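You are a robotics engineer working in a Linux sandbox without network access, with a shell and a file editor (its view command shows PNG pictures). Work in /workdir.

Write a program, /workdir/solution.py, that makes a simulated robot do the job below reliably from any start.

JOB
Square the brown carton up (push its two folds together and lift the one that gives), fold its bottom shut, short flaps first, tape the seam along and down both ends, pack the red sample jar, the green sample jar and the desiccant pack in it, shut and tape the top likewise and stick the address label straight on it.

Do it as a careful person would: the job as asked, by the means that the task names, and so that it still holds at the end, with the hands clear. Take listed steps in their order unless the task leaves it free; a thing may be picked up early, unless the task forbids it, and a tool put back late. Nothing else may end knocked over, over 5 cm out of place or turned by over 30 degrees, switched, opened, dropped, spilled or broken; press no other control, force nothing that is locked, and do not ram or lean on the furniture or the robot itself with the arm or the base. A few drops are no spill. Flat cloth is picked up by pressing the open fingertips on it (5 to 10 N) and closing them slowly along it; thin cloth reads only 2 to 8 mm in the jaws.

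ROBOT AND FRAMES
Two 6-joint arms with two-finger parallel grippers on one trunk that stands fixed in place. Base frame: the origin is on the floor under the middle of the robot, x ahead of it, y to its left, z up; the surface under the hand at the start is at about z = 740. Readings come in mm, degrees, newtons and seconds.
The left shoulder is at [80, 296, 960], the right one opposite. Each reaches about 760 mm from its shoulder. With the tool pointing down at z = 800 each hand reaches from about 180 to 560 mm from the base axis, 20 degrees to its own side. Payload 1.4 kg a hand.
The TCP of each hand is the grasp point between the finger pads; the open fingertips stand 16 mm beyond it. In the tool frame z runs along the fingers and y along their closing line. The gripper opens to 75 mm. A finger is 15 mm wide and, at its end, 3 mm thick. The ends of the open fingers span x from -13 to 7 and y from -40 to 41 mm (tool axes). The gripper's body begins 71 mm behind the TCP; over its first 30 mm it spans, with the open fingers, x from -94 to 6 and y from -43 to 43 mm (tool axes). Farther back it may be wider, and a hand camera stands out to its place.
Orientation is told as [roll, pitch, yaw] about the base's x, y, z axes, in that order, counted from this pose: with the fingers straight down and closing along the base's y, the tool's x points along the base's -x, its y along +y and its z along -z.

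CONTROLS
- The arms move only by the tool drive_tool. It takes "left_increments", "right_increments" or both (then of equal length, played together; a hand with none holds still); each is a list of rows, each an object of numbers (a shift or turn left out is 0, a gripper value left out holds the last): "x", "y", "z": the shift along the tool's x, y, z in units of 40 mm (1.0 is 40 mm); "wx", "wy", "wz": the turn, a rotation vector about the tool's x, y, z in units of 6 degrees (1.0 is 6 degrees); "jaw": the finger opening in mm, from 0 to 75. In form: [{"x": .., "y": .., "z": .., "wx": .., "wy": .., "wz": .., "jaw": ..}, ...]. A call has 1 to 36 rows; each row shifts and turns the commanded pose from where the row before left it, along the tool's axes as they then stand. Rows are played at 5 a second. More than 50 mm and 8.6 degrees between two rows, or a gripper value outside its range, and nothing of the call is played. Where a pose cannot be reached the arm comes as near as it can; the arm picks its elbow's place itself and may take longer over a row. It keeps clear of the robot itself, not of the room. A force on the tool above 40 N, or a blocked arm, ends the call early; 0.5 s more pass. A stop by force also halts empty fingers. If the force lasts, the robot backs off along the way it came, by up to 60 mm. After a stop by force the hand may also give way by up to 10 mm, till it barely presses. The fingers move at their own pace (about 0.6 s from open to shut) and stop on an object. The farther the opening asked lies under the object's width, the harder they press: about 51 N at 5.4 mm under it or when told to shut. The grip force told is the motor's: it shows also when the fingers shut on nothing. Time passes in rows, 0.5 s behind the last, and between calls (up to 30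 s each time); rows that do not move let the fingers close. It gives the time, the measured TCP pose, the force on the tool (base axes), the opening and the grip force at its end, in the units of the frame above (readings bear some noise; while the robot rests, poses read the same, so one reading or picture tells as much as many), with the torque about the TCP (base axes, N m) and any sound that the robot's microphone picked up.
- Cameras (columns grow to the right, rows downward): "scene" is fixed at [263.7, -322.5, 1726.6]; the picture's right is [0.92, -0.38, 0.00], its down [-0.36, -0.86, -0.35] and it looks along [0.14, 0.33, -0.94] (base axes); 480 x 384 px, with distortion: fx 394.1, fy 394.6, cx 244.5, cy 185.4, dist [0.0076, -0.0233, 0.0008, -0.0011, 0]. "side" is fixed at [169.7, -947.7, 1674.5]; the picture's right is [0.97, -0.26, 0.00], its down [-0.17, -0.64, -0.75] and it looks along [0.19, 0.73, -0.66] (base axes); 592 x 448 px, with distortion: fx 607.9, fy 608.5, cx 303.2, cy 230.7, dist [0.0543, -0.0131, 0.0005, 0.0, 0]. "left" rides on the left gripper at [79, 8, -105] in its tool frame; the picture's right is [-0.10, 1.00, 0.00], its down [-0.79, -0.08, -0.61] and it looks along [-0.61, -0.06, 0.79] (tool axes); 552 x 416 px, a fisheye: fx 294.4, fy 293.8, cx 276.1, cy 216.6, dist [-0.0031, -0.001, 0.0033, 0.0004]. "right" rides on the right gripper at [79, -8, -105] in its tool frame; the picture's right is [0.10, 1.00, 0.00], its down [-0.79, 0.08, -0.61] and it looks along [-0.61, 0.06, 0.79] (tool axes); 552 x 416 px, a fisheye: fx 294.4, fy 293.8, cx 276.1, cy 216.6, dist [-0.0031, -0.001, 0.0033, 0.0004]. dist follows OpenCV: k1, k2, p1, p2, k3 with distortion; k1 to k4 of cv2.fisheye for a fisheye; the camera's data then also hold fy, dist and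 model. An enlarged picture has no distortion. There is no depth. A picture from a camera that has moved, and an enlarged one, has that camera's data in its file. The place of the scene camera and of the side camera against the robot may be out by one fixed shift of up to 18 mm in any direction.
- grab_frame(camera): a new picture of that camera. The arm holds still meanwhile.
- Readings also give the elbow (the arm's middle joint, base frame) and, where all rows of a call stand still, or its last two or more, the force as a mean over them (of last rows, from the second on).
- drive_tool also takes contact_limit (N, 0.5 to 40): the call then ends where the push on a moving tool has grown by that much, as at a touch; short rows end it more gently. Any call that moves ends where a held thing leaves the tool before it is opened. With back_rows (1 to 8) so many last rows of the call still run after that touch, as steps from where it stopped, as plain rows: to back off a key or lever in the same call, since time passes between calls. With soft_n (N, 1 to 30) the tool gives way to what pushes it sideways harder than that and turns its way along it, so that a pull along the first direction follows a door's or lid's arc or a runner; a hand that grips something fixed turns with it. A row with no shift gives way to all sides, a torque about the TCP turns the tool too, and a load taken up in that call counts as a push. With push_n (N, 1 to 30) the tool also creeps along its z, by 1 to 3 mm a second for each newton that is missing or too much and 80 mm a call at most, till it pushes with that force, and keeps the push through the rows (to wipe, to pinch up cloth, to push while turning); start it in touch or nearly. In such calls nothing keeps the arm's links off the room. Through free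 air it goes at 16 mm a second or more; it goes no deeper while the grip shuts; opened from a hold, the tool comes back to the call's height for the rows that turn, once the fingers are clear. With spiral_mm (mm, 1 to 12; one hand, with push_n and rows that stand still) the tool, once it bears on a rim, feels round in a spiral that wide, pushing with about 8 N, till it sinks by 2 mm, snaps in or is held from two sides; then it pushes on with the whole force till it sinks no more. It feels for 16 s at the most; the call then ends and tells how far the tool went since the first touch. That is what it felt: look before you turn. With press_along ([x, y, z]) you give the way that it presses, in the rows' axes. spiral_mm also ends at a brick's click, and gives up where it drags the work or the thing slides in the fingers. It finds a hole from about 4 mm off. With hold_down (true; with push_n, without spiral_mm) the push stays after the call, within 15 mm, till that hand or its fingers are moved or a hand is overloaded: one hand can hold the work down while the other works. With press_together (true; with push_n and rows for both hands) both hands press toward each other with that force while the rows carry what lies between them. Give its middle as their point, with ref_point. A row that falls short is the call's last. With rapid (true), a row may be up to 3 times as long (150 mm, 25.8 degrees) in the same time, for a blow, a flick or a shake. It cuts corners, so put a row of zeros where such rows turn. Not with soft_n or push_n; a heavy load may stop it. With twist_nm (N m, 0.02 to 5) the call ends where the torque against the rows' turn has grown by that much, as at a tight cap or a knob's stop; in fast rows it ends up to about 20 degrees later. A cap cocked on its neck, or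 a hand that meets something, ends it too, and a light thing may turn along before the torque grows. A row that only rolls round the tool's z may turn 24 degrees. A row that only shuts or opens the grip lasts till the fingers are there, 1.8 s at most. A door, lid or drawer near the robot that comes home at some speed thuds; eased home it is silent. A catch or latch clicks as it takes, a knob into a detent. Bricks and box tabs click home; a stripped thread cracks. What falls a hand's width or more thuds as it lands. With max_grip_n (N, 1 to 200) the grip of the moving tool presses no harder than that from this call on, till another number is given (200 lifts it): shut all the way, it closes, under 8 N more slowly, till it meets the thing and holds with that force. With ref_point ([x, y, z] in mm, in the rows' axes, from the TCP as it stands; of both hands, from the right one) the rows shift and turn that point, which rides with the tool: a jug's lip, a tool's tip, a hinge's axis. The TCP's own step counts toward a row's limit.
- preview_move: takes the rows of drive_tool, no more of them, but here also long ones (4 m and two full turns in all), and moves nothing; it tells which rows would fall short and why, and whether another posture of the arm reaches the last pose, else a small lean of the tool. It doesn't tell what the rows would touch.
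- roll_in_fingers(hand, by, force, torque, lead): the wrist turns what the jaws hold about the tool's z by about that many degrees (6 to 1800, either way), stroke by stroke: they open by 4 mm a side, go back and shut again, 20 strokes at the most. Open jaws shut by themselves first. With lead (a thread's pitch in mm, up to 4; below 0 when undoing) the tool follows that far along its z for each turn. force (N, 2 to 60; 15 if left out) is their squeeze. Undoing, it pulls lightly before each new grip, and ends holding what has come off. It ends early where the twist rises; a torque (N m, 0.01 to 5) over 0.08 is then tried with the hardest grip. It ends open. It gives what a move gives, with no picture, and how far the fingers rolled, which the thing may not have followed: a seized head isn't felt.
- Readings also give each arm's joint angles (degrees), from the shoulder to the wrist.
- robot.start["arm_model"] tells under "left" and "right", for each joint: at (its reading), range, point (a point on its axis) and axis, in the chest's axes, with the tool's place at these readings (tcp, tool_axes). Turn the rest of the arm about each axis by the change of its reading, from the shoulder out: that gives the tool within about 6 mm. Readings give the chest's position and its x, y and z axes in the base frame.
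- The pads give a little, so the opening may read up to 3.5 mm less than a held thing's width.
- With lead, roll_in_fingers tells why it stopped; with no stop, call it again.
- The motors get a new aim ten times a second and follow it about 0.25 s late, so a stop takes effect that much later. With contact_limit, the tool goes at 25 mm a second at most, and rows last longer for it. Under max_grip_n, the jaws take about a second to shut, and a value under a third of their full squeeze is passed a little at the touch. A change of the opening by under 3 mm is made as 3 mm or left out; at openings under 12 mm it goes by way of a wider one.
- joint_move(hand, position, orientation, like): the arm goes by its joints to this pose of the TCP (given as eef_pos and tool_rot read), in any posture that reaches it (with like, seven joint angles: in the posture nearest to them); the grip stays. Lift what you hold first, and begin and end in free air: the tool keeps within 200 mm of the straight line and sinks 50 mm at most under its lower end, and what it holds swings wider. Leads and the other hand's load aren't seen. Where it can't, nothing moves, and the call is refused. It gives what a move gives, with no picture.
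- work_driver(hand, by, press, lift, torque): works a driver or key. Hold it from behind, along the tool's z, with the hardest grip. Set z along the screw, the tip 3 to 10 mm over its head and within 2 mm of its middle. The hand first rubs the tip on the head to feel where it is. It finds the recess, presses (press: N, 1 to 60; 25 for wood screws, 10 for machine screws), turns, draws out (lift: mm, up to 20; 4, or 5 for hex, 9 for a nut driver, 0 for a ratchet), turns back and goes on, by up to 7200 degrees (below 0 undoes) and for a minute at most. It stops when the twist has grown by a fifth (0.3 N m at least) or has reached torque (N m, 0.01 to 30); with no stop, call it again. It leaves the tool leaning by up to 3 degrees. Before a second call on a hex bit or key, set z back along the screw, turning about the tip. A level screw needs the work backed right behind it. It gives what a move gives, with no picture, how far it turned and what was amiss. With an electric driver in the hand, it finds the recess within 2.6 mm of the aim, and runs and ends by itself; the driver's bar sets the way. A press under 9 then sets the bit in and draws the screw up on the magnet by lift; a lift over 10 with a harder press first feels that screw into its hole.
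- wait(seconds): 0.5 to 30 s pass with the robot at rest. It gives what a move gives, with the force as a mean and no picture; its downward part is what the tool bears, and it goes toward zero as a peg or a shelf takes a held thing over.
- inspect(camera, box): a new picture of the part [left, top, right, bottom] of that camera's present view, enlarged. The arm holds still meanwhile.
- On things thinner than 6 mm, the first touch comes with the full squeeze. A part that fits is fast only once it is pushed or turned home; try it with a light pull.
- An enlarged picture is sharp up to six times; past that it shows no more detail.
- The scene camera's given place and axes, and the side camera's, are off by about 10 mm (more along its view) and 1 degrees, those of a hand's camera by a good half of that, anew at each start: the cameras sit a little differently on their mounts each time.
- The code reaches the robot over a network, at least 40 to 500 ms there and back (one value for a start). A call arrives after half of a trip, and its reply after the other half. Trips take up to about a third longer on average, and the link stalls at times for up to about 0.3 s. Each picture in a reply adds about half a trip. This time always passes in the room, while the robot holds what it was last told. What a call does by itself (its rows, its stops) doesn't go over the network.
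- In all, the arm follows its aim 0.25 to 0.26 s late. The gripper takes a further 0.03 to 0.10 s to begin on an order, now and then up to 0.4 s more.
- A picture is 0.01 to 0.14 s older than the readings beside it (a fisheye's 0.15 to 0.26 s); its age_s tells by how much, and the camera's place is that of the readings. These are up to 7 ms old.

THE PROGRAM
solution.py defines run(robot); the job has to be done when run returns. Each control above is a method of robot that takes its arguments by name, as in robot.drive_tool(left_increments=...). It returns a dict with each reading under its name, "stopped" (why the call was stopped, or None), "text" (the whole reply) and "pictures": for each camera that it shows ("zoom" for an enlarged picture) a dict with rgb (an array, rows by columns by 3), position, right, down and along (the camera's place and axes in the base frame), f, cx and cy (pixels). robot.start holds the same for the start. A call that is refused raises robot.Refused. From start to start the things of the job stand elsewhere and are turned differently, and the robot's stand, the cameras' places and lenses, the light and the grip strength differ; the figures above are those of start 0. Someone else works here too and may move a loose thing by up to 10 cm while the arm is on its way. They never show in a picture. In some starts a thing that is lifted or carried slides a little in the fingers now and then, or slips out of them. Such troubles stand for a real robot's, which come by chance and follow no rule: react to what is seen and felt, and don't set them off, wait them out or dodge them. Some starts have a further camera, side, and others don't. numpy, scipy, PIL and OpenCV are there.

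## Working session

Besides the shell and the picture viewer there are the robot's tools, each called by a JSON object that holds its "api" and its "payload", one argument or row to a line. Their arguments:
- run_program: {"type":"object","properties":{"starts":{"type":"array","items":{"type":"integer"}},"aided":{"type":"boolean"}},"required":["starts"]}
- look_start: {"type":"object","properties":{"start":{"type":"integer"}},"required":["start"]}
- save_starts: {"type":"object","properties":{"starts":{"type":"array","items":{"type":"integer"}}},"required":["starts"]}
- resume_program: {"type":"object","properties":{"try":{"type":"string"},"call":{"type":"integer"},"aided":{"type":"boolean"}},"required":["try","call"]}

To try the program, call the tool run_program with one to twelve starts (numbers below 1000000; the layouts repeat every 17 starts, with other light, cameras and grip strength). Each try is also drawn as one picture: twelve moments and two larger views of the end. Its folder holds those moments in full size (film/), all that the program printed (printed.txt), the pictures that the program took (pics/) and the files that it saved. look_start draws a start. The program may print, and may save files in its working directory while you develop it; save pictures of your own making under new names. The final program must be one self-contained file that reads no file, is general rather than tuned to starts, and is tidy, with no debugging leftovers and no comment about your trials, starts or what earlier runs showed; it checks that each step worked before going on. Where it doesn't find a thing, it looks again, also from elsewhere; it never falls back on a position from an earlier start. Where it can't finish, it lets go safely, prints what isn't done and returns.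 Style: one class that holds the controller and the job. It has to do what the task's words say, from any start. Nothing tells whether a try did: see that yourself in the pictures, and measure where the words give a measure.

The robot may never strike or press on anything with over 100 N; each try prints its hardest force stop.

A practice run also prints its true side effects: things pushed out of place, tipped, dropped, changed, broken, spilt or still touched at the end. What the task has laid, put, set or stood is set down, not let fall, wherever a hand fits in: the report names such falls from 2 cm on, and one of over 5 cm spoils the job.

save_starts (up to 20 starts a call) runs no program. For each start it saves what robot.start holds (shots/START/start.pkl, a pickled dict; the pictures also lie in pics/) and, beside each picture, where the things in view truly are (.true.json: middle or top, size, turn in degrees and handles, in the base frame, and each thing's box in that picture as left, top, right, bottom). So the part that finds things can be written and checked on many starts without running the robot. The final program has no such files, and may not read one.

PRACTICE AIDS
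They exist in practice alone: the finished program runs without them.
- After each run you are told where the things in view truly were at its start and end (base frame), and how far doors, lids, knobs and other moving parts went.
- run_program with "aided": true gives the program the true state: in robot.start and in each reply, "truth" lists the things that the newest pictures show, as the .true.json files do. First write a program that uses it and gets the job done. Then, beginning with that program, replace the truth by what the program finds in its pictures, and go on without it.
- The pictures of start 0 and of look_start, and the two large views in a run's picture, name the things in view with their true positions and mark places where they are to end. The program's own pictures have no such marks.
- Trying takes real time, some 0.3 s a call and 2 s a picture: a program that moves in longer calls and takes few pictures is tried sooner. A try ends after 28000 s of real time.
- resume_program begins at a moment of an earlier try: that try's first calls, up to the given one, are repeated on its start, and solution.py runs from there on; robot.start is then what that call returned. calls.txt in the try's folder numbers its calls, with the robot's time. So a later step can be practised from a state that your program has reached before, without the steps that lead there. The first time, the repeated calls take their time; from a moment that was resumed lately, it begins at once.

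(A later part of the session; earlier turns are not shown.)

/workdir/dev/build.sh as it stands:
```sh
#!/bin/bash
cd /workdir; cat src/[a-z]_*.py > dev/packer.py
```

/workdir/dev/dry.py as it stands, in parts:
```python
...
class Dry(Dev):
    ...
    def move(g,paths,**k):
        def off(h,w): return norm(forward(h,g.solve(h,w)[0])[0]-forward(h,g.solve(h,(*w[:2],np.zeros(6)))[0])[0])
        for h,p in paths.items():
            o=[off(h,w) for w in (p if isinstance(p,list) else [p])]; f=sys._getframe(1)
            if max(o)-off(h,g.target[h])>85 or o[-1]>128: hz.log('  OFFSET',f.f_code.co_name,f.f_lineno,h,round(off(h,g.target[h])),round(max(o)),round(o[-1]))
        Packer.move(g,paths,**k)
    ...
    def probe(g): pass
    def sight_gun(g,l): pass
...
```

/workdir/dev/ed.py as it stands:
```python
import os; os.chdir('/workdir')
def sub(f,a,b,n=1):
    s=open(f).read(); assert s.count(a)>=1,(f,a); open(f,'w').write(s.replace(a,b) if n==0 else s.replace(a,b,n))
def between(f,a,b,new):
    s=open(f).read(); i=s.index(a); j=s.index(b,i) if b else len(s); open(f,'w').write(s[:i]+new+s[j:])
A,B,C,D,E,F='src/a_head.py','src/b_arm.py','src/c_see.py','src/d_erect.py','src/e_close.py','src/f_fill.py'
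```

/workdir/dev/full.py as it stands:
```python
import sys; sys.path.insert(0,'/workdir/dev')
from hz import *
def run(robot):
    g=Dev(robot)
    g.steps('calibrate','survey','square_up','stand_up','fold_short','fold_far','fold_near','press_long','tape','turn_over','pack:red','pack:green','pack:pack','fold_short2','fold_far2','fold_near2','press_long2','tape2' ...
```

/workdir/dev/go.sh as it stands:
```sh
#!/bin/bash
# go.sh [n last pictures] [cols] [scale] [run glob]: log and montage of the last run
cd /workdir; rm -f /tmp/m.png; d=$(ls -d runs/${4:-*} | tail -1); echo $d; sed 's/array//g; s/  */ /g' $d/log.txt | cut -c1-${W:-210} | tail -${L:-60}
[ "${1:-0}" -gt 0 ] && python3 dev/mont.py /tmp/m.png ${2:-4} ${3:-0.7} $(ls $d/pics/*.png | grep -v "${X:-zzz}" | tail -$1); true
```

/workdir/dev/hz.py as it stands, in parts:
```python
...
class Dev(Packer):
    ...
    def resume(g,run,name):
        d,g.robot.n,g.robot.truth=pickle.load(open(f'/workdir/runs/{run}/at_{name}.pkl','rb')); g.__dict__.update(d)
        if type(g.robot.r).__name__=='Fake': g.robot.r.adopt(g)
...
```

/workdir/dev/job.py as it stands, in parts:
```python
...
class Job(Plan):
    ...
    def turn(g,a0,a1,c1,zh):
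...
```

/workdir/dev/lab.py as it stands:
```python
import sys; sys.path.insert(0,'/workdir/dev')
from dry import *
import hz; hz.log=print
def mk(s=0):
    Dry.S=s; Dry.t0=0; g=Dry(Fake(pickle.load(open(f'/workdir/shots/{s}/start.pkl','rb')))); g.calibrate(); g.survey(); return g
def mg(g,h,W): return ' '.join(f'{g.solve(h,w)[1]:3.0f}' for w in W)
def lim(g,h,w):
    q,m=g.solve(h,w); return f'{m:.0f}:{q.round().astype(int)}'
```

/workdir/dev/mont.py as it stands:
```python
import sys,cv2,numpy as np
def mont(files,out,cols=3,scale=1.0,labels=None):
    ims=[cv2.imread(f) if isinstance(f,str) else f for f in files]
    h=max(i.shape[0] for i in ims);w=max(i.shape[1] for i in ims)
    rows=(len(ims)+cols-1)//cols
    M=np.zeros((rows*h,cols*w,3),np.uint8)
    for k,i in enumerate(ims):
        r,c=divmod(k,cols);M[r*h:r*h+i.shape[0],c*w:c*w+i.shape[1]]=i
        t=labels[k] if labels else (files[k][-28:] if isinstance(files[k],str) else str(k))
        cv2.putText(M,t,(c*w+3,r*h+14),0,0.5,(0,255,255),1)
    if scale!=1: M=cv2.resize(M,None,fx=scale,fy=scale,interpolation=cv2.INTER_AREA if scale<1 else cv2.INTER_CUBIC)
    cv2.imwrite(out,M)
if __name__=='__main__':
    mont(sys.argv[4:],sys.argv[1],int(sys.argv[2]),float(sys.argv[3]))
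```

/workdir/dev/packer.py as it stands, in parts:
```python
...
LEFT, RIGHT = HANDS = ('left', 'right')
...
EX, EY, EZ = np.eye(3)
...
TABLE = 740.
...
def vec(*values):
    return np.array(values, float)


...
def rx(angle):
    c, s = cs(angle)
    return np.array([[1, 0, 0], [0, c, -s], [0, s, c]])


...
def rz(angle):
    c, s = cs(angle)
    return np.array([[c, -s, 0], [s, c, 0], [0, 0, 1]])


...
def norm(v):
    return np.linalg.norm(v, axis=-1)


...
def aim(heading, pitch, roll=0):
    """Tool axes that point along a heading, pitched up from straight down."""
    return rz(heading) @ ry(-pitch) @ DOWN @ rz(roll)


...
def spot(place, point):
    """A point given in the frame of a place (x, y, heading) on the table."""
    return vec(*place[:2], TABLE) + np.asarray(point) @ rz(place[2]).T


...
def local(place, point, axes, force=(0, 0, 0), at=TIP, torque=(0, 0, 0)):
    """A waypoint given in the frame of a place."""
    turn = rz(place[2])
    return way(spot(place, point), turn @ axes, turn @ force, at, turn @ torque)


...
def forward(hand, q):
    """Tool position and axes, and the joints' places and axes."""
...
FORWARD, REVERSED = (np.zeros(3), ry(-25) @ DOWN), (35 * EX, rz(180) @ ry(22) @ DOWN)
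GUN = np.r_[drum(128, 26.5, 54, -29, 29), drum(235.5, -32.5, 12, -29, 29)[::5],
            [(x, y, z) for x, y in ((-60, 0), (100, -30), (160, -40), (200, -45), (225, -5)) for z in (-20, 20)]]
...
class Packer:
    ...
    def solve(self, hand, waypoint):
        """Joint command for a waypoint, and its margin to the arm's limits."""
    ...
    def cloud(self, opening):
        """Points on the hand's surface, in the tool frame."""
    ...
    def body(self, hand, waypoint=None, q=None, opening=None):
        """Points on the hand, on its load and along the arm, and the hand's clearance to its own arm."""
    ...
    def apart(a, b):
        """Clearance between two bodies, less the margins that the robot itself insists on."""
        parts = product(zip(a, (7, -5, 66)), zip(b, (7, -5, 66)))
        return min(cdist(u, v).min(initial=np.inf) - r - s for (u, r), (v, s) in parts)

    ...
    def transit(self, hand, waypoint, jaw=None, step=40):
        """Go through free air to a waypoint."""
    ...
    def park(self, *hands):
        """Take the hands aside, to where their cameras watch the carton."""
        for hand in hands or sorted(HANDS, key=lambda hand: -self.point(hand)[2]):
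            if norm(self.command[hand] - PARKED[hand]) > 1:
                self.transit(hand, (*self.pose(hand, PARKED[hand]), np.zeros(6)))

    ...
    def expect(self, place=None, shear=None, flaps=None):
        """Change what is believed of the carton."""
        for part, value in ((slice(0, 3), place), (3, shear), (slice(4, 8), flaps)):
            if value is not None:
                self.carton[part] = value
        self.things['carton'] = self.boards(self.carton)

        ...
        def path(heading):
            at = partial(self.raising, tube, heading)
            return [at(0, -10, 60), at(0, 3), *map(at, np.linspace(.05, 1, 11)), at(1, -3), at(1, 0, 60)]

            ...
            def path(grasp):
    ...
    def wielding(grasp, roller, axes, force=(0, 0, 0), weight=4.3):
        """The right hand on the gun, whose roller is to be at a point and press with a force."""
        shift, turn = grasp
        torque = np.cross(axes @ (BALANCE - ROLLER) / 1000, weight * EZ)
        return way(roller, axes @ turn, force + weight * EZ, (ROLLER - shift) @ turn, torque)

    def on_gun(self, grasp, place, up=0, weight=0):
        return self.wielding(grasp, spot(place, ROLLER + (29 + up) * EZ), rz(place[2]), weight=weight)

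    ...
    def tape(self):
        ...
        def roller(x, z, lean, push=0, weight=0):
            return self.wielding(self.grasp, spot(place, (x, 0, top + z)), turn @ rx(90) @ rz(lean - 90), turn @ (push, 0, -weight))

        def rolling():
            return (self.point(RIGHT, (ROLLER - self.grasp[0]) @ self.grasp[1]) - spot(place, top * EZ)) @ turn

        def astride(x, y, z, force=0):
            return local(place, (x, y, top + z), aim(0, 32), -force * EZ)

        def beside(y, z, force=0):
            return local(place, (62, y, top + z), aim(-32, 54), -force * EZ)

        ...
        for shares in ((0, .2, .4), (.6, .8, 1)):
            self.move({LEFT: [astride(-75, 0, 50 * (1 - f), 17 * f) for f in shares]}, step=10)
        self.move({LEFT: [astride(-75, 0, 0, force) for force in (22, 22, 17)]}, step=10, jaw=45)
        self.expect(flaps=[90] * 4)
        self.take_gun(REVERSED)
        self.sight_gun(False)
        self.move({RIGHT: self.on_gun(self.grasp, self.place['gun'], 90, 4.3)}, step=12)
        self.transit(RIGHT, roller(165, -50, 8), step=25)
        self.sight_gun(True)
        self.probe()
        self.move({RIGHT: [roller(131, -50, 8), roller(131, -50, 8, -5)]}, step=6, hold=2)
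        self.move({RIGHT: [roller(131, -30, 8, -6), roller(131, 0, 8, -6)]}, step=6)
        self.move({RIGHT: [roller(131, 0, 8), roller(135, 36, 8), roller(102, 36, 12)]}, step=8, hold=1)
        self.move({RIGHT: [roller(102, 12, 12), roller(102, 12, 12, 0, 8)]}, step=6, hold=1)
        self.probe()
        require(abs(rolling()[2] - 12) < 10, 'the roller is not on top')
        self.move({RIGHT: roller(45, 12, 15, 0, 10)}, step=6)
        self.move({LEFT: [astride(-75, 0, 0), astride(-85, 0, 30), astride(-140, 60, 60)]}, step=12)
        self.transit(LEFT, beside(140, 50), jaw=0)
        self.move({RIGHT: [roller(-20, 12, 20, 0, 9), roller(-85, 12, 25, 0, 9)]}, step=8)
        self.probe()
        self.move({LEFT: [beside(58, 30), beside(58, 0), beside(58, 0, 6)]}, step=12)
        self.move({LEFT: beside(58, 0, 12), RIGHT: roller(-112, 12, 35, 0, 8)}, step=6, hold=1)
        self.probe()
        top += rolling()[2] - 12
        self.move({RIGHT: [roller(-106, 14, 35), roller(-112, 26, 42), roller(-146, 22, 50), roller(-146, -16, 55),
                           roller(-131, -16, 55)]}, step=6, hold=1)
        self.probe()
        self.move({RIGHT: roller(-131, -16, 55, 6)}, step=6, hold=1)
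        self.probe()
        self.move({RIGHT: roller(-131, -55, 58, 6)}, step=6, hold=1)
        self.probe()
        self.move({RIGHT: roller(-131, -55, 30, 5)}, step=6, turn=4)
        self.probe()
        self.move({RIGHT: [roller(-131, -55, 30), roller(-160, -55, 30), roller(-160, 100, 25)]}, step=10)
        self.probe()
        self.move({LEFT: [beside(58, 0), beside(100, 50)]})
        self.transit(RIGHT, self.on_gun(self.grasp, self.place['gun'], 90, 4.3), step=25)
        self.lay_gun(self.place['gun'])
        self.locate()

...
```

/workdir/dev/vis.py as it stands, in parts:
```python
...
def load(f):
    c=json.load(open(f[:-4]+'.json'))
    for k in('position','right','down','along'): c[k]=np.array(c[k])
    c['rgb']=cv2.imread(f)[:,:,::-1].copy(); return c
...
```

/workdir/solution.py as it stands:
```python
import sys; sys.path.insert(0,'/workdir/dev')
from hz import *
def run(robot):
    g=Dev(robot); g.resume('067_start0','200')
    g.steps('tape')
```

```bash
cd /workdir; L=22 bash dev/go.sh 2 2 1.2
```

```text
runs/073_start0
 roller,centre,handle [160.7 -3.4 -62.5] [194.9 -0.8 84.3] [166.2 0.9 175.1] z axis [-0. -1. 0.]
 TRUE centre,handle [198.1 -4.7 88.1] [169.1 -1.7 178.1] tilt 89 yaw -44.0 -32.0
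#218 SOUND heard: rip, rip
#219 SOUND heard: rip
#220 SOUND heard: rip
#221 probe tape:1450 bbf=90 fbf=90 lbf=90 rbf=90 [ 449.3 -130.8 -32.4] z=871 tilt=90?
#221 l tip=[386.9 -89.9 927. ] e=[-2.2 2. 2.3] er=[ 0.6 0.7 -0.2] F=[-1.5 1.5 18.6] w=45.6
#221 r tip=[ 535.1 -176. 1132.1] e=[ 0.9 0.2 -2.1] er=[-0.1 0.3 0.1] F=[ 3.5 -0.4 7.5] w=21.8
 roller,centre,handle [102. -0.3 9.8] [122.5 0.5 159.2] [ 85.6 0.8 247. ] z axis [ 0. -1. 0.]
 TRUE centre,handle [124.7 -2.3 159.1] [ 88.9 0.2 247.1] tilt 89 yaw -38.0 -32.0
#222 SOUND heard: rip
#225 SOUND heard: rip, rip, rip, rip
#226 probe tape:1456 bbf=90 fbf=90 lbf=90 rbf=90 rw=88 [ 449.8 -130.3 -32.4] z=871 tilt=90
#226 l tip=[582.1 -50.3 977.9] e=[1.1 0.7 3. ] er=[ 0.1 -0.2 0.4] F=[-3.5 1.1 -1.7] w=0.0
#226 r tip=[ 345.4 -51.7 1126. ] e=[ 3.6 -3.2 -0.9] er=[-1. -0.5 -0.7] F=[ 2.9 -0.6 5.8] w=21.8
 roller,centre,handle [-76.9 -3.2 12. ] [-93.5 -1.5 161.9] [-150.8 -0.1 237.9] z axis [-0. -1. 0.]
 TRUE centre,handle [-89.1 -0.8 160.1] [-145.3 4.1 236.1] tilt 89 yaw -38.0 -32.0
#228 STOP stopped in row 12 (left hand): the arm was blocked (hand on something outside); the commanded pose is now the measured one
#228 SOUND heard: rip, rip
FAILED RuntimeError('stopped in row 12 (left hand): the arm was blocked (hand on something outside); the commanded pose is now the measured one') ['tape:1458', 'move:67', 'move:384', 'play:358', 'drive:342'] 
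 self.drive(**arguments)
== failed call 228 t=434.0
```

View /tmp/m.png

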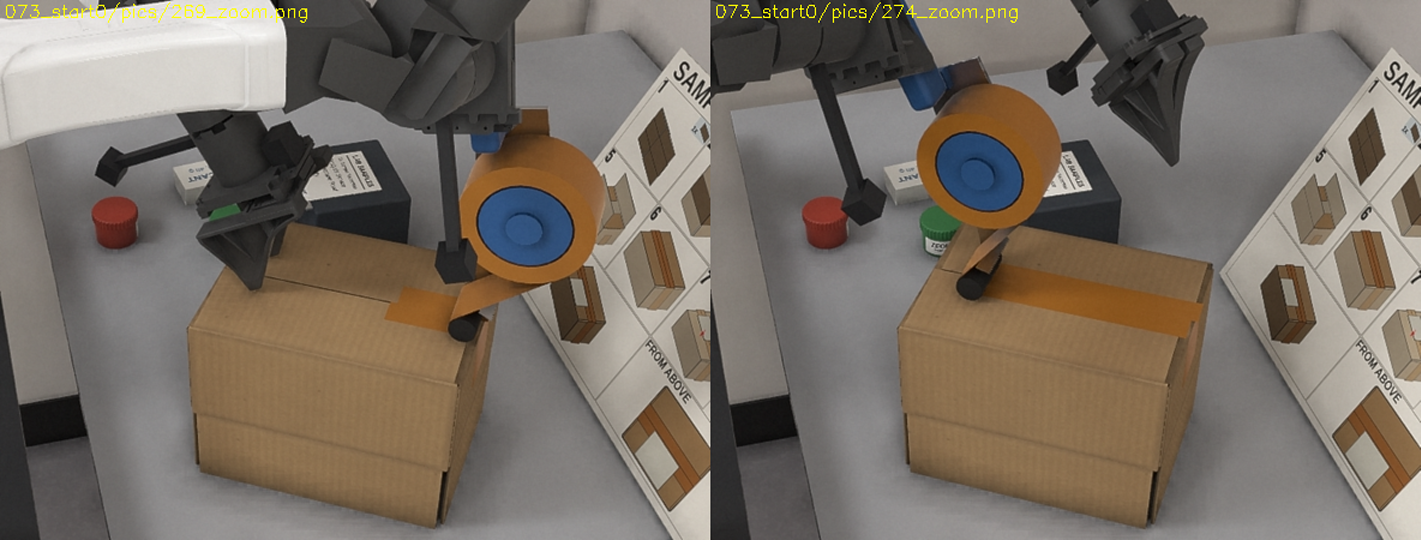

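```bash
cd /workdir
python3 - <<'E'
import sys; sys.path.insert(0,'dev')
from ed import *
sub(E,"""        self.move({LEFT: beside(58, 0, 12), RIGHT: roller(-112, 12, 35, 0, 8)}, step=6, hold=1)""","""        self.move({LEFT: beside(58, 0, 9)})
        self.move({RIGHT: roller(-112, 12, 35, 0, 8)}, step=6, hold=1)""")
sub(E,"roller(131, -30, 8, -6), roller(131, 0, 8, -6)]","roller(131, -30, 8, -6), roller(131, -8, 8, -6)]")
sub(E,"[roller(131, 0, 8), roller(135, 36, 8)","[roller(131, -8, 8), roller(135, 36, 8)")
sub(E,"""        self.sight_gun(True)
        self.probe()
""","""        self.sight_gun(True)
""")
sub(E,"""roller(-85, 12, 25, 0, 9)]}, step=8)
        self.probe()
""","""roller(-85, 12, 25, 0, 9)]}, step=8)
""")
sub('dev/dry.py',"or o[-1]>128","or o[-1]>102")
E
bash dev/build.sh; python3 dev/dry.py 0
```

```text
-- start 0
  OFFSET tape 1437 left 43 108 108
  OFFSET tape 1438 left 108 137 108
```

{"api": "resume_program", "payload": {
  "try": "067_start0",
  "call": 200,
  "aided": true
}}

```text
start 0: the program ran to its end; ended at 486 s after 49 calls; force stops 0; side effects: none; picture: runs/074_start0/film.png
truly, at the start (base frame, mm): brown carton middle [412.0, -70.0, 742.0], turned -90.0 degrees; red sample jar middle [300.0, 237.0, 760.0], turned 121.0 degrees; brown carton inside top [367.0, -70.0, 823.0], turned -90.0 degrees; green sample jar middle [424.0, 189.0, 760.0], turned -6.0 degrees; desiccant pack middle [430.0, 304.0, 752.0], turned -174.0 degrees; address label middle [527.0, 190.0, 815.0], turned -90.0 degrees; brown carton left bottom flap middle [325.0, -35.0, 748.0], turned to 0.0 degrees (shut 90.0, open 0.0); brown carton front bottom flap middle [321.0, -70.0, 742.0], turned to 0.0 degrees (shut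 90.0, open 0.0); brown carton left wall middle [412.0, -35.0, 748.0], turned to 2.0 degrees (shut 90.0, open 0.0); brown carton back bottom flap middle [321.0, -230.0, 751.0], turned to 0.0 degrees (shut 90.0, open 0.0); brown carton right bottom flap middle [324.0, -265.0, 745.0], turned to -0.0 degrees (shut 90.0, open 0.0); brown carton back wall middle [412.0, -230.0, 751.0], turned to 178.0 degrees (shut 90.0, open 0.0); brown carton left top flap middle [499.0, -35.0, 748.0], turned to 0.0 degrees (shut 90.0, open 0.0); brown carton front top flap middle [503.0, -70.0, 742.0], turned to 0.0 degrees (shut 90.0, open 0.0); brown carton right wall middle [412.0, -265.0, 745.0], turned to 2.0 degrees (shut 90.0, open 0.0); brown carton back top flap middle [503.0, -230.0, 751.0], turned to 0.0 degrees (shut 90.0, open 0.0)
truly, at the end (base frame, mm): brown carton middle [474.0, -265.0, 871.0], turned -17.0 degrees; red sample jar middle [300.0, 237.0, 760.0], turned 121.0 degrees; brown carton inside top [498.0, -187.0, 916.0], turned -17.0 degrees; green sample jar middle [424.0, 189.0, 760.0], turned -6.0 degrees; desiccant pack middle [430.0, 304.0, 752.0], turned -174.0 degrees; address label middle [527.0, 190.0, 815.0], turned -90.0 degrees; brown carton left bottom flap middle [427.0, -166.0, 918.0], turned to 89.9 degrees (shut 90.0, open 0.0); label feeder middle [553.0, 190.0, 777.0], turned -90.0 degrees; brown carton front bottom flap middle [486.0, -226.0, 922.0], turned to 90.2 degrees (shut 90.0, open 0.0); brown carton left wall middle [389.0, -153.0, 871.0], turned to 87.9 degrees (shut 90.0, open 0.0); brown carton back bottom flap middle [515.0, -149.0, 922.0], turned to 90.2 degrees (shut 90.0, open 0.0); brown carton right bottom flap middle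 [574.0, -208.0, 918.0], turned to 89.9 degrees (shut 90.0, open 0.0); brown carton back wall middle [527.0, -110.0, 871.0], turned to 92.1 degrees (shut 90.0, open 0.0); brown carton left top flap middle [389.0, -153.0, 784.0], turned to 0.0 degrees (shut 90.0, open 0.0)
truly, parts that move: brown carton left bottom flap turns from 90 (shut) to 0 (open) degrees: 0 at the start, 0 to 90 on the way, 89.9 at the end; brown carton front bottom flap turns from 90 (shut) to 0 (open) degrees: 0 at the start, 0 to 90.3 on the way, 90.2 at the end; brown carton left wall turns from 90 (shut) to 0 (open) degrees: 2 at the start, 2 to 88.8 on the way, 87.9 at the end; brown carton back bottom flap turns from 90 (shut) to 0 (open) degrees: 0 at the start, 0 to 90.3 on the way, 90.2 at the end; brown carton right bottom flap turns from 90 (shut) to 0 (open) degrees: -0 at the start, -0 to 90 on the way, 89.9 at the end; brown carton back wall turns from 90 (shut) to 0 (open) degrees: 178 at the start, 91.2 to 178 on the way, 92.1 at the end; brown carton left top flap turns from 90 (shut) to 0 (open) degrees: 0 at the start, 0 to 0 on the way, 0 at the end; brown carton front top flap turns from 90 (shut) to 0 (open) degrees: 0 at the start, 0 to 1 on the way, 0.8 at the end
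```

```bash
cd /workdir; L=52 W=150 bash dev/go.sh 11 4 0.7 | grep -v TRUE
```

```text
runs/074_start0
 sight False [37.6 -0.2 7.8] [-0. 0. 0.] was [35. 0. 0.] [-0. 0. 0.]
 sight True [36.9 -0.6 7.8] [-0. 0. 0.] was [37.6 -0.2 7.8] [-0. 0. 0.]
#217 SOUND heard: rip
#219 SOUND heard: rip
#220 probe tape:1449 bbf=90 fbf=90 lbf=90 rbf=90 [ 449.8 -130.8 -32.4] z=871 tilt=90?
#220 l tip=[387.2 -90.3 926.7] e=[-1.9 1.7 1.9] er=[ 0.4 0.5 -0.2] F=[-0.9 0.7 17.5] w=45.8
#220 r tip=[ 534.8 -177.1 1131.5] e=[ 1.4 0.8 -3.1] er=[-0. 0.3 0.1] F=[ 3.1 -0.9 4.6] w=21.8
 roller,centre,handle [101.9 0.9 8.9] [122.5 1.3 158.2] [ 85.6 1.6 246. ] z axis [ 0. -1. 0.]
#221 SOUND heard: rip
#224 SOUND heard: rip, rip, rip, rip
#227 SOUND heard: rip, rip
#228 probe tape:1458 bbf=90 fbf=90 lbf=90 rbf=90 rw=88 [ 450.3 -129.3 -32.4] z=871 tilt=90
#228 l tip=[ 540.5 -120.3 928.8] e=[ 4.9 -0.7 3.7] er=[-0.8 -0.8 0. ] F=[-1. 1.2 9. ] w=0.0
#228 r tip=[ 293.6 -19.3 1113.2] e=[ 2.1 -1.8 -1.9] er=[-0.8 0.1 -0.9] F=[ 1.2 -0.4 5.1] w=21.8
 roller,centre,handle [-107.9 -4.1 10.7] [-148.8 -1.6 155.8] [-217.8 0.3 221.4] z axis [-0. -1. 0.]
#230 probe tape:1462 bbf=90 fbf=90 lbf=90 rbf=90 rw=88 [ 450.3 -129.3 -32.4] z=871 tilt=90
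#230 l tip=[ 540.5 -120.3 928.8] e=[ 4.9 -0.7 3.7] er=[-0.8 -0.8 0. ] F=[0.7 0.3 8.6] w=0.0
#230 r tip=[ 228.7 26.5 1045.5] e=[-0.4 2.6 -0.3] er=[ 0.1 0.1 -0.4] F=[-0.1 2.8 -3.7] w=21.8
 roller,centre,handle [-133.1 0.9 -18.1] [-220. 1.5 105.2] [-306.9 2.1 144.2] z axis [-0. -1. -0.]
#232 probe tape:1464 bbf=90 fbf=90 lbf=90 rbf=90 rw=88 [ 469.9 -181.4 -11.4] z=872 tilt=90
#232 l tip=[ 541. -119.9 929.8] e=[ 5.4 -0.3 4.7] er=[-0.7 -0.9 0.2] F=[0.9 0.1 8.5] w=0.0
#232 r tip=[ 239.3 8.3 1040.4] e=[ 9.4 -14.8 -4.8] er=[-5.5 -2.6 -3.7] F=[-3.8 3.1 -2.9] w=21.8
 roller,centre,handle [-102.8 -24.3 -8.3] [-200.5 -11.7 105.8] [-290.5 -4. 136.2] z axis [-0.1 -1. 0.1]
#234 probe tape:1466 bbf=90 fbf=90 lbf=90 rbf=90 rw=88 [ 481.4 -190. -14.4] z=871 tilt=90
#234 l tip=[506.4 -87.9 846.8] e=[-27.8 30.1 -75. ] er=[ 9.4 11.1 1.6] F=[-0.1 0.8 1.3] w=0.0
#234 r tip=[243.6 -1.1 998.4] e=[ 19. -27.4 -0.2] er=[-8.2 -4.8 -6.8] F=[ 0.4 -0.5 -0.8] w=21.8
 roller,centre,handle [-82.9 -40.3 -32.2] [-191.7 -20.1 70.2] [-283.9 -7.3 90.3] z axis [-0.1 -1. 0.1]
#236 probe tape:1468 bbf=90 fbf=90 lbf=90 rbf=90 rw=88 [ 492.9 -191.1 -17.4] z=871 tilt=90
#236 l tip=[505.3 -88.4 846.1] e=[-28.9 29.5 -75.7] er=[ 9.5 11.1 1.5] F=[ 0.3 -0.5 0.1] w=0.0
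#236 r tip=[ 310.7 -40.8 1052.7] e=[ 20.5 -23.8 -0.8] er=[-6.3 -5.6 -5.8] F=[ 0.7 3.1 -3. ] w=21.8
 roller,centre,handle [-74.8 -23.9 -45.1] [-122.2 -14.7 97.8] [-193.8 -5.3 159.9] z axis [-0.1 -1. 0. ]
#237 SOUND heard: snap
#238 probe tape:1470 bbf=90 fbf=90 lbf=90 rbf=90 rw=88 [ 492.9 -191.1 -17.4] z=871 tilt=90
#238 l tip=[505.1 -88.3 845. ] e=[-29. 29.6 -76.7] er=[ 9.5 11.2 1.5] F=[-0.4 0. 0.7] w=0.0
#238 r tip=[ 277.7 -7.6 1213.4] e=[-0.6 1. -0.9] er=[ 0. -0.8 -0. ] F=[-1.1 -1.6 -9.3] w=21.8
 roller,centre,handle [-158.8 2. 98.5] [-174.6 0.8 248.4] [-231.6 0.2 324.8] z axis [-0. -1. -0.]
#249 seen [ 493 -193 -16 93 30 75 63 90] | bbf=90 fbf=90 lbf=90 rbf=90 [ 492.9 -191.1 -17.4] z=871 tilt=90?
== tape call 249 t=485.7
```

View /tmp/m.png

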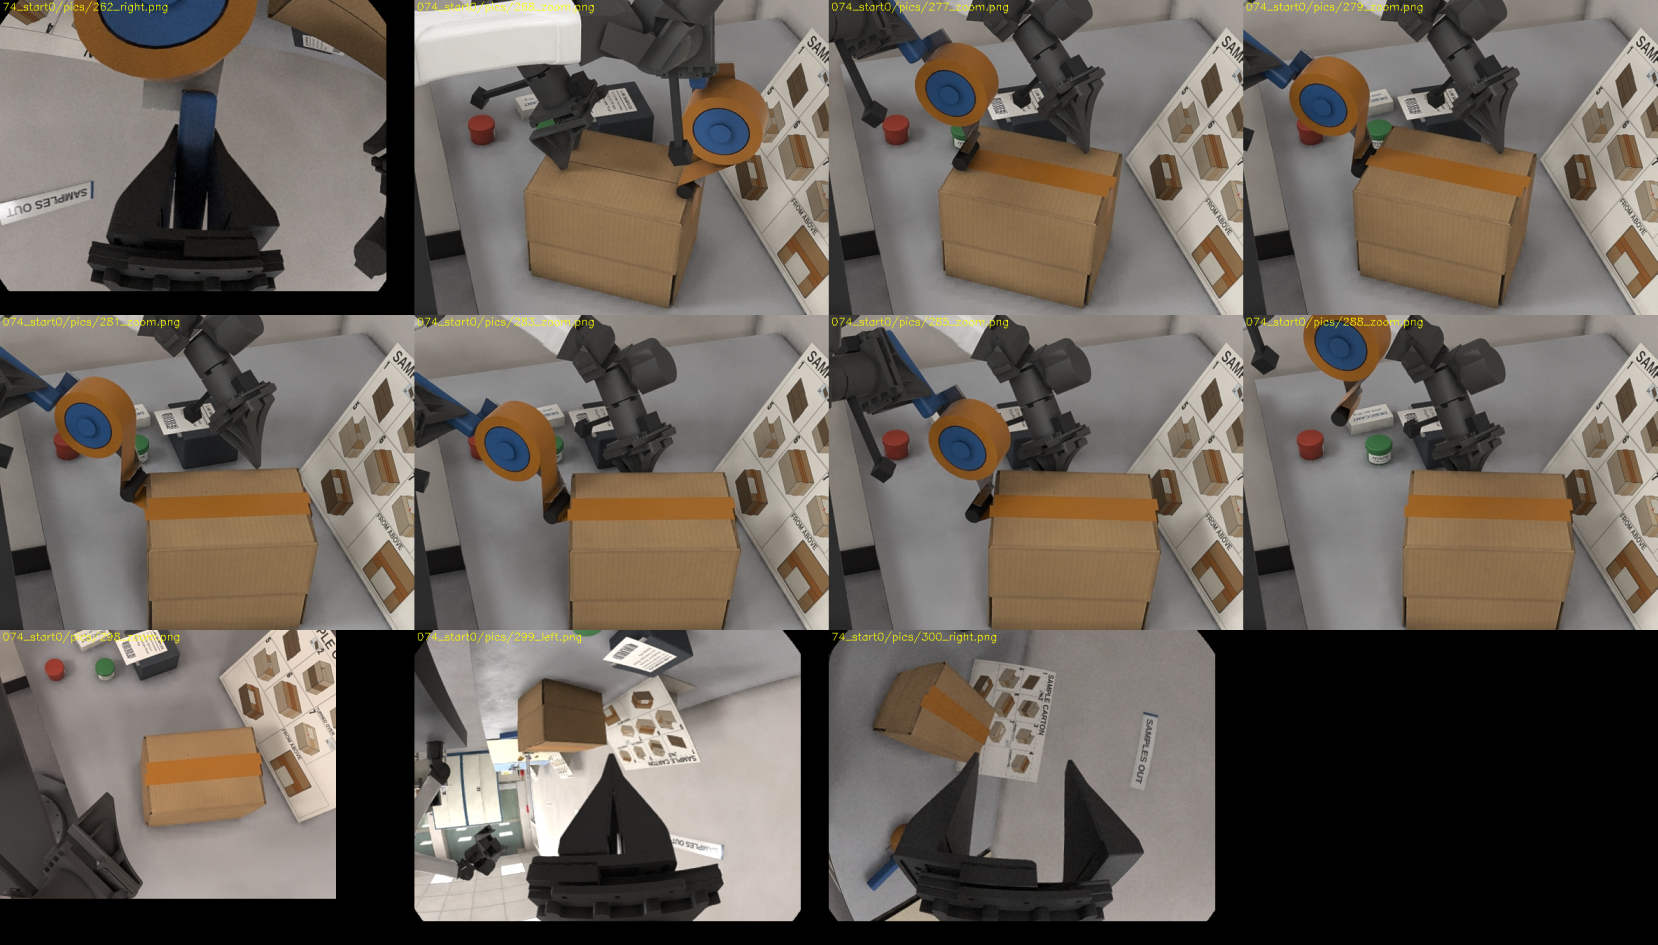

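```bash
cd /workdir; cat > /tmp/t.py <<'E'
import sys; sys.path.insert(0,'/workdir/dev')
from hz import *
from lab import mk
g=mk(0); g.resume('074_start0','tape'); g.grasp=REVERSED; g.load[RIGHT]=(GUN-REVERSED[0])@REVERSED[1]; g.jaw[RIGHT]=22
g.offset={h:np.zeros(6) for h in HANDS}
place=vec(455,-130,-35); turn=rz(-35)
def off(h,w):
    q=g.solve(h,w)[0]; q0=g.solve(h,(*w[:2],np.zeros(6)))[0]; return norm(forward(h,q)[0]-forward(h,q0)[0])
res=[]
tops=(184.9,107.8)
def roller(top,x,z,lean,push=0,weight=0): return g.wielding(REVERSED,spot(place,(x,0,top+z)),turn@rx(90)@rz(lean-90),turn@(push,0,-weight))
Rb={top:[g.body(RIGHT,q=q) for w in [roller(top,*a) for a in((-112,12,35,0,8),(-112,26,42),(-131,-16,55,6),(-131,-55,58,6),(-131,-55,36,5),(-160,-55,36))] for q in(g.solve(RIGHT,w)[0],g.solve(RIGHT,(*w[:2],np.zeros(6)))[0])] for top in tops}
for x,hd,pi,ro in product((-20,0,20,40),(-30,-45,-60,-75,-90),(25,35,45,55),(-60,-30,0,30,60)):
    row=[]
    for top in tops:
        w=local(place,(x,8,top),aim(hd,pi,ro),-10*EZ); m=g.solve(LEFT,w)[1]
        if m<4: break
        B=[g.body(LEFT,q=q,opening=0) for q in(g.solve(LEFT,w)[0],g.solve(LEFT,(*w[:2],np.zeros(6)))[0])]
        a=min(g.apart(B[(i+1)%2],b) for i,b in enumerate(Rb[top])); a=min(a,min(g.apart(B[0],b) for b in Rb[top][::2]))
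        low=np.sort(B[1][0][:,2]-TABLE-top); lowb=(B[1][0][g.cloud(0)[:,2]<-20][:,2]-TABLE-top).min()
        row+=[m,a,off(LEFT,w),lowb]
    else: res.append((x,hd,pi,ro,*row))
res=np.array(res)
for x in(-20,0,20,40):
    r=res[(res[:,0]==x)&(res[:,[7,11]].min(1)>8)]; r=r[np.argsort(-np.minimum(r[:,[5,9]].min(1),20)+r[:,[6,10]].max(1)/5)][:5]; print(r.round().astype(int))
E
python3 /tmp/t.py
```

```text
[[-20 -60  45 -30  13   7  68  11  37   4  71  11]
 [-20 -60  45 -60   8   4  67  17  30   5  70  17]
 [-20 -75  45  30  10   0  69  11  22   2  73  11]
 [-20 -45  35 -60  12   0  68  25  37   0  71  25]
 [-20 -45  45 -60  44   0  76  17  55   1  79  17]]
[[  0 -60  45   0   8   1  74   9  33   0  78   9]
 [  0 -45  45 -60  29   0  79  17  45   1  82  17]
 [  0 -45  45 -30  28   1  79  11  46  -1  82  11]
 [  0 -30  45 -60  50  -3  89  17  60  -7  92  17]
 [  0 -60  45  30  28  -5  81  11  42 -10  85  11]]
[[ 20 -45  45 -30  10   4  81  11  33   1  85  11]
 [ 20 -45  45 -60  10   2  81  17  31  -1  84  17]
 [ 20 -30  45 -60  40   2  92  17  51  -2  95  17]
 [ 20 -60  45  30  10  -2  83  11  34  -7  88  11]
 [ 20 -60  45  60  12  -4  92  17  12  -8  95  17]]
[[ 40 -30  45 -60  22   4  94  17  41  -1  97  17]
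 [ 40 -60  45  60  11  -1  94  17  12  -6  98  17]
 [ 40 -30  45 -30  16 -12  92  11  38 -17  96  11]
 [ 40 -45  45  30  18 -23  95  11  40 -27  99  11]
 [ 40 -45  45  60  29 -27 104  17  29 -30 107  17]]
```

```bash
cd /workdir; cat >> /tmp/t.py <<'E'
print()
for x,y,hd,pi,ro in((-20,4,-60,45,-30),(-10,4,-55,45,-45),(0,4,-45,45,-60),(-10,4,-50,42,-50),(-10,4,-65,50,-45),(10,4,-50,48,-50)):
  for top in tops:
    w=local(place,(x,y,top),aim(hd,pi,ro),-12*EZ); B=[g.body(LEFT,q=q,opening=0) for q in(g.solve(LEFT,w)[0],g.solve(LEFT,(*w[:2],np.zeros(6)))[0])]
    print((x,hd,pi,ro),top,round(g.solve(LEFT,w)[1]),round(off(LEFT,w)),end=' | ')
    for i in range(0,12,2):
        d=lambda a,b:cdist(a,b).min()
        c,t=Rb[top][i],Rb[top][i+1]
        rob=min(d(B[0][u],c[v])-(7,0,66)[u]-(7,0,66)[v] for u in(0,2) for v in(0,2))
        print(f'{rob:.0f}/{d(B[1][0],t[1]):.0f}/{d(B[1][2],t[1])-42:.0f}',end='  ')
    print()
E
python3 /tmp/t.py | tail -12
```

```text
(-20, -60, 45, -30) 184.9 13 81 | 29/8/41  35/19/43  39/38/58  48/48/62  28/9/56  18/33/56  
(-20, -60, 45, -30) 107.8 37 85 | 38/8/41  17/19/44  51/38/73  64/48/95  32/9/68  31/33/69  
(-10, -55, 45, -45) 184.9 13 85 | 33/5/47  40/21/46  42/25/61  51/24/63  31/22/59  22/22/60  
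(-10, -55, 45, -45) 107.8 36 89 | 40/5/47  20/21/49  52/25/73  64/24/94  34/22/69  31/22/70  
(0, -45, 45, -60) 184.9 29 95 | 34/10/45  38/7/46  45/8/62  52/12/70  33/22/58  23/6/58  
(0, -45, 45, -60) 107.8 45 98 | 38/10/44  22/7/45  54/8/76  68/12/100  33/22/69  30/6/73  
(-10, -50, 42, -50) 184.9 16 86 | 28/8/41  35/13/41  39/3/57  48/12/62  27/29/56  17/6/55  
(-10, -50, 42, -50) 107.8 39 90 | 36/8/40  16/13/42  50/3/73  64/12/95  30/29/66  29/6/69  
(-10, -65, 50, -45) 184.9 -6 81 | 51/24/58  73/34/58  53/54/59  52/48/68  46/25/72  38/46/68  
(-10, -65, 50, -45) 107.8 20 85 | 48/25/62  34/35/60  57/54/69  62/48/87  44/26/69  34/46/70  
(10, -50, 48, -50) 184.9 17 94 | 37/18/50  45/13/49  45/22/63  53/9/65  34/15/62  25/5/62  
(10, -50, 48, -50) 107.8 38 98 | 41/18/51  24/13/50  54/22/73  64/9/94  36/15/70  30/5/71  
```

```bash
cd /workdir; python3 - <<'E'
s=open('/tmp/t.py').read()
s=s[:s.index("for x,hd,pi,ro in product")]
s=s.replace("((-112,12,35,0,8),(-112,26,42),(-131,-16,55,6),(-131,-55,58,6),(-131,-55,36,5),(-160,-55,36))","((-146,22,50),(-131,-16,55,6),(-131,-55,58,6),(-131,-55,36,5),(-170,-55,45))")
s+='''
d=lambda a,b:cdist(a,b).min()
for x,hd,pi,ro in product((-30,-15,0,15),(-45,-52,-60,-67,-75),(40,45,50,55),(-60,-45,-30,-15,0)):
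    row=[]
    for top in tops:
        w=local(place,(x,4,top),aim(hd,pi,ro),-12*EZ); m=g.solve(LEFT,w)[1]
        if m<8: break
        B=[g.body(LEFT,q=q,opening=0) for q in(g.solve(LEFT,w)[0],g.solve(LEFT,(*w[:2],np.zeros(6)))[0])]
        rob=min(d(B[0][u],c[v])-(7,0,66)[u]-(7,0,66)[v] for u in(0,2) for v in(0,2) for c in Rb[top][::2])
        hl=min(d(B[1][0],t[1]) for t in Rb[top][1::2]); lowb=(B[1][0][g.cloud(0)[:,2]<-20][:,2]-TABLE-top).min()
        row+=[m,rob,hl,off(LEFT,w),lowb]
    else: res.append((x,hd,pi,ro,*row))
res=np.array(res)
for x in(-30,-15,0,15):
    r=res[(res[:,0]==x)&(res[:,8]>7)]; r=r[np.argsort(-np.minimum(np.minimum(r[:,[6,11]].min(1),r[:,4]*1.5),30))][:4]; print(r.round().astype(int))
'''
open('/tmp/t.py','w').write(s)
E
python3 /tmp/t.py
```

```text
[[-30 -67  55 -60  20  46  18  82   8  37  45  18  83   8]
 [-30 -60  45 -60  18  34  17  80  17  40  34  17  83  17]
 [-30 -60  50 -60  32  39  17  83  12  45  40  17  85  12]
 [-30 -67  50 -60   9  39  19  79  12  30  39  19  81  12]]
[[-15 -60  55 -60  31  45  21  88   8  41  44  21  90   8]
 [-15 -60  50 -60  18  38  18  85  12  38  38  18  88  12]
 [-15 -45  40 -30  24  13  16  87  23  45  12  16  91  23]
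 [-15 -52  45 -45  26  26  15  87  19  44  26  15  90  19]]
[[  0 -60  55 -60  17  43  21  90   8  35  42  21  92   8]
 [  0 -52  45 -30  14  21  19  89  11  37  22  19  94  11]
 [  0 -45  45 -30  28  18  18  95  11  46  16  18  99  11]
 [  0 -45  40 -15  13   7  15  90  21  38   6  15  95  21]]
[[ 15 -45  45 -15  18  14  19  98   8  40  12  19 103   8]
 [ 15 -45  45 -30  15  18  18  96  11  37  18  18 101  11]
 [ 15 -52  45   0  11  12  22  96   9  35  13  22 101   9]
 [ 15 -45  45   0  24   7  12 101   9  44   6  12 106   9]]
```

```bash
cd /workdir
python3 - <<'E'
import sys; sys.path.insert(0,'dev')
from ed import *
sub(E,"return local(place, (62, y, top + z), aim(-32, 54), -force * EZ)","return local(place, (-15, y, top + z), aim(-60, 52, -60), -force * EZ)")
between(E,"        self.transit(LEFT, beside(140, 50), jaw=0)","        self.transit(RIGHT, self.on_gun(self.grasp, self.place['gun'], 90, 4.3), step=25)","""        self.transit(LEFT, beside(130, 50), jaw=0)
        self.move({RIGHT: [roller(-20, 12, 20, 0, 9), roller(-85, 12, 25, 0, 9), roller(-112, 12, 35, 0, 8)]}, step=7, hold=1)
        top += rolling()[2] - 12
        self.move({RIGHT: [roller(-106, 14, 35), roller(-112, 26, 42), roller(-146, 22, 50), roller(-146, -16, 55)]}, step=6)
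        self.move({LEFT: [beside(4, 30), beside(4, 0), beside(4, 0, 12)]}, step=12)
        self.probe()
        self.move({RIGHT: [roller(-131, -16, 55), roller(-131, -16, 55, 5.5)]}, step=6, hold=1)
        self.probe()
        self.move({RIGHT: roller(-131, -55, 58, 5.5)}, step=6, hold=1)
        self.probe()
        self.move({RIGHT: roller(-131, -55, 36, 5)}, step=6, turn=4)
        self.probe()
        self.move({RIGHT: [roller(-131, -55, 36), roller(-170, -55, 45)]}, step=10)
        self.probe()
        self.move({LEFT: [beside(4, 0), beside(20, 30), beside(130, 50)]})
        self.move({RIGHT: roller(-170, 100, 25)}, step=10)
""")
E
bash dev/build.sh; python3 dev/dry.py 0
```

```text
-- start 0
  OFFSET tape 1437 left 43 108 108
  OFFSET tape 1438 left 108 137 108
FAILED RuntimeError('the left hand cannot reach [509.  -3. 984.]') ['tape:1453', 'transit:488'] 
   self.transit(LEFT, beside(130, 50), jaw=0)
== failed call 216 t=51 cpu=1
```

{"api": "resume_program", "payload": {
  "try": "067_start0",
  "call": 200,
  "aided": true
}}

```text
start 0: the program ran to its end; ended at 419 s after 22 calls; force stops 0; side effects: parcel gun is still touched; picture: runs/075_start0/film.png
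truly, at the start (base frame, mm): brown carton middle [412.0, -70.0, 742.0], turned -90.0 degrees; red sample jar middle [300.0, 237.0, 760.0], turned 121.0 degrees; brown carton inside top [367.0, -70.0, 823.0], turned -90.0 degrees; green sample jar middle [424.0, 189.0, 760.0], turned -6.0 degrees; desiccant pack middle [430.0, 304.0, 752.0], turned -174.0 degrees; address label middle [527.0, 190.0, 815.0], turned -90.0 degrees; brown carton left bottom flap middle [325.0, -35.0, 748.0], turned to 0.0 degrees (shut 90.0, open 0.0); brown carton front bottom flap middle [321.0, -70.0, 742.0], turned to 0.0 degrees (shut 90.0, open 0.0); brown carton left wall middle [412.0, -35.0, 748.0], turned to 2.0 degrees (shut 90.0, open 0.0); brown carton back bottom flap middle [321.0, -230.0, 751.0], turned to 0.0 degrees (shut 90.0, open 0.0); brown carton right bottom flap middle [324.0, -265.0, 745.0], turned to -0.0 degrees (shut 90.0, open 0.0); brown carton back wall middle [412.0, -230.0, 751.0], turned to 178.0 degrees (shut 90.0, open 0.0); brown carton left top flap middle [499.0, -35.0, 748.0], turned to 0.0 degrees (shut 90.0, open 0.0); brown carton front top flap middle [503.0, -70.0, 742.0], turned to 0.0 degrees (shut 90.0, open 0.0); brown carton right wall middle [412.0, -265.0, 745.0], turned to 2.0 degrees (shut 90.0, open 0.0); brown carton back top flap middle [503.0, -230.0, 751.0], turned to 0.0 degrees (shut 90.0, open 0.0)
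truly, at the end (base frame, mm): brown carton middle [411.0, -194.0, 871.0], turned -32.0 degrees; red sample jar middle [300.0, 237.0, 760.0], turned 121.0 degrees; brown carton inside top [455.0, -125.0, 916.0], turned -32.0 degrees; green sample jar middle [424.0, 189.0, 760.0], turned -6.0 degrees; desiccant pack middle [430.0, 304.0, 752.0], turned -174.0 degrees; address label middle [527.0, 190.0, 815.0], turned -90.0 degrees; blue tape gun middle [516.0, -170.0, 1086.0], turned -40.0 degrees; brown carton left bottom flap middle [392.0, -86.0, 918.0], turned to 90.0 degrees (shut 90.0, open 0.0); brown carton left wall middle [358.0, -63.0, 871.0], turned to 87.9 degrees (shut 90.0, open 0.0); brown carton back bottom flap middle [481.0, -93.0, 922.0], turned to 90.3 degrees (shut 90.0, open 0.0); brown carton front bottom flap middle [433.0, -159.0, 922.0], turned to 90.3 degrees (shut 90.0, open 0.0); brown carton back wall middle [503.0, -58.0, 871.0], turned to 92.1 degrees (shut 90.0, open 0.0); brown carton right bottom flap middle [522.0, -166.0, 918.0], turned to 90.0 degrees (shut 90.0, open 0.0); brown carton left top flap middle [358.0, -63.0, 784.0], turned to 0.0 degrees (shut 90.0, open 0.0); brown carton right wall middle [556.0, -189.0, 871.0], turned to 87.9 degrees (shut 90.0, open 0.0); brown carton front top flap middle [411.0, -193.0, 780.0], turned to 0.8 degrees (shut 90.0, open 0.0)
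truly, parts that move: brown carton left bottom flap turns from 90 (shut) to 0 (open) degrees: 0 at the start, 0 to 90 on the way, 90 at the end; brown carton front bottom flap turns from 90 (shut) to 0 (open) degrees: 0 at the start, 0 to 90.3 on the way, 90.3 at the end; brown carton left wall turns from 90 (shut) to 0 (open) degrees: 2 at the start, 2 to 88.8 on the way, 87.9 at the end; brown carton back bottom flap turns from 90 (shut) to 0 (open) degrees: 0 at the start, 0 to 90.3 on the way, 90.3 at the end; brown carton right bottom flap turns from 90 (shut) to 0 (open) degrees: -0 at the start, -0 to 90 on the way, 90 at the end; brown carton back wall turns from 90 (shut) to 0 (open) degrees: 178 at the start, 91.2 to 178 on the way, 92.1 at the end; brown carton left top flap turns from 90 (shut) to 0 (open) degrees: 0 at the start, 0 to 0 on the way, 0 at the end; brown carton front top flap turns from 90 (shut) to 0 (open) degrees: 0 at the start, 0 to 1.1 on the way, 0.8 at the end
```

```bash
cd /workdir; python3 - <<'E'
import sys; sys.path.insert(0,'dev')
from ed import *
sub(E,"        self.transit(LEFT, beside(130, 50), jaw=0)\n","        self.park(LEFT)\n")
sub(E,"""        def beside(y, z, force=0):
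            return local(place, (-15, y, top + z), aim(-60, 52, -60), -force * EZ)""","""        def amid(z, force=0):
            return local(place, (-15, 4, top + z), aim(-60, 52 + z / 8, -60), -force * EZ)""")
sub(E,"        self.move({LEFT: [beside(4, 30), beside(4, 0), beside(4, 0, 12)]}, step=12)\n","        self.transit(LEFT, amid(30), jaw=0)\n        self.move({LEFT: [amid(0), amid(0, 12)]}, step=8)\n")
sub(E,"""        self.move({LEFT: [beside(4, 0), beside(20, 30), beside(130, 50)]})
""","""        self.move({LEFT: [amid(0), amid(30)]})
        self.park(LEFT)
""")
E
bash dev/build.sh; python3 dev/dry.py 0; cp solution.py /tmp/s.py; cp dev/full.py solution.py; python3 dev/dry.py 0 | grep -A20 "carry pack right"; cp /tmp/s.py solution.py
```

```text
-- start 0
  OFFSET tape 1437 left 43 108 108
  OFFSET tape 1438 left 108 137 108
  OFFSET tape 1458 left 0 87 87
  tight tape 1458 {'hl': 15}
  tight tape 1460 {'hl': 12}
  tight tape 1464 {'hl': 5}
  tight tape 1466 {'hl': 8}
  tight tape 1468 {'hl': 13}
 carry pack right 30 [297.1  20.   60. ] [455. -68.  90.]
  tight fold_pair 1273 {'hh': 9}
  tight roll_flap 1288 {'hh': 13}
  tight roll_flap 1290 {'hh': 6}
  tight fold_far 1311 {'hh': 9}
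  OFFSET fold_pair 1273 left 0 93 93
  tight fold_pair 1273 {'hh': -2}
  OFFSET tape 1437 left 47 116 116
  OFFSET tape 1438 left 116 148 116
  tight tape 1445 {'r:placard': 1}
  tight tape 1452 {'hl': 13}
  OFFSET tape 1458 left 0 89 89
  tight tape 1460 {'hl': 12}
  tight tape 1464 {'hl': 1}
  tight tape 1466 {'hl': 5}
  tight tape 1468 {'hl': 11}
== tape2 call 257 t=809 cpu=19
```

```bash
cd /workdir; python3 - <<'E'
import sys; sys.path.insert(0,'dev')
from ed import *
between(E,"        for shares in ((0, .2, .4)","        self.expect(flaps=[90] * 4)","""        self.move({LEFT: [astride(-75, 0, 50 * (1 - f), 14 * f) for f in np.linspace(0, 1, 6)]}, step=10)
        self.move({LEFT: [astride(-75, 0, 0, force) for force in (22, 22, 14)]}, step=10, jaw=45)
""")
E
bash dev/build.sh; python3 dev/dry.py 0 | grep -v tight
```

```text
-- start 0
  OFFSET tape 1436 left 0 90 90
  OFFSET tape 1457 left 0 87 87
```

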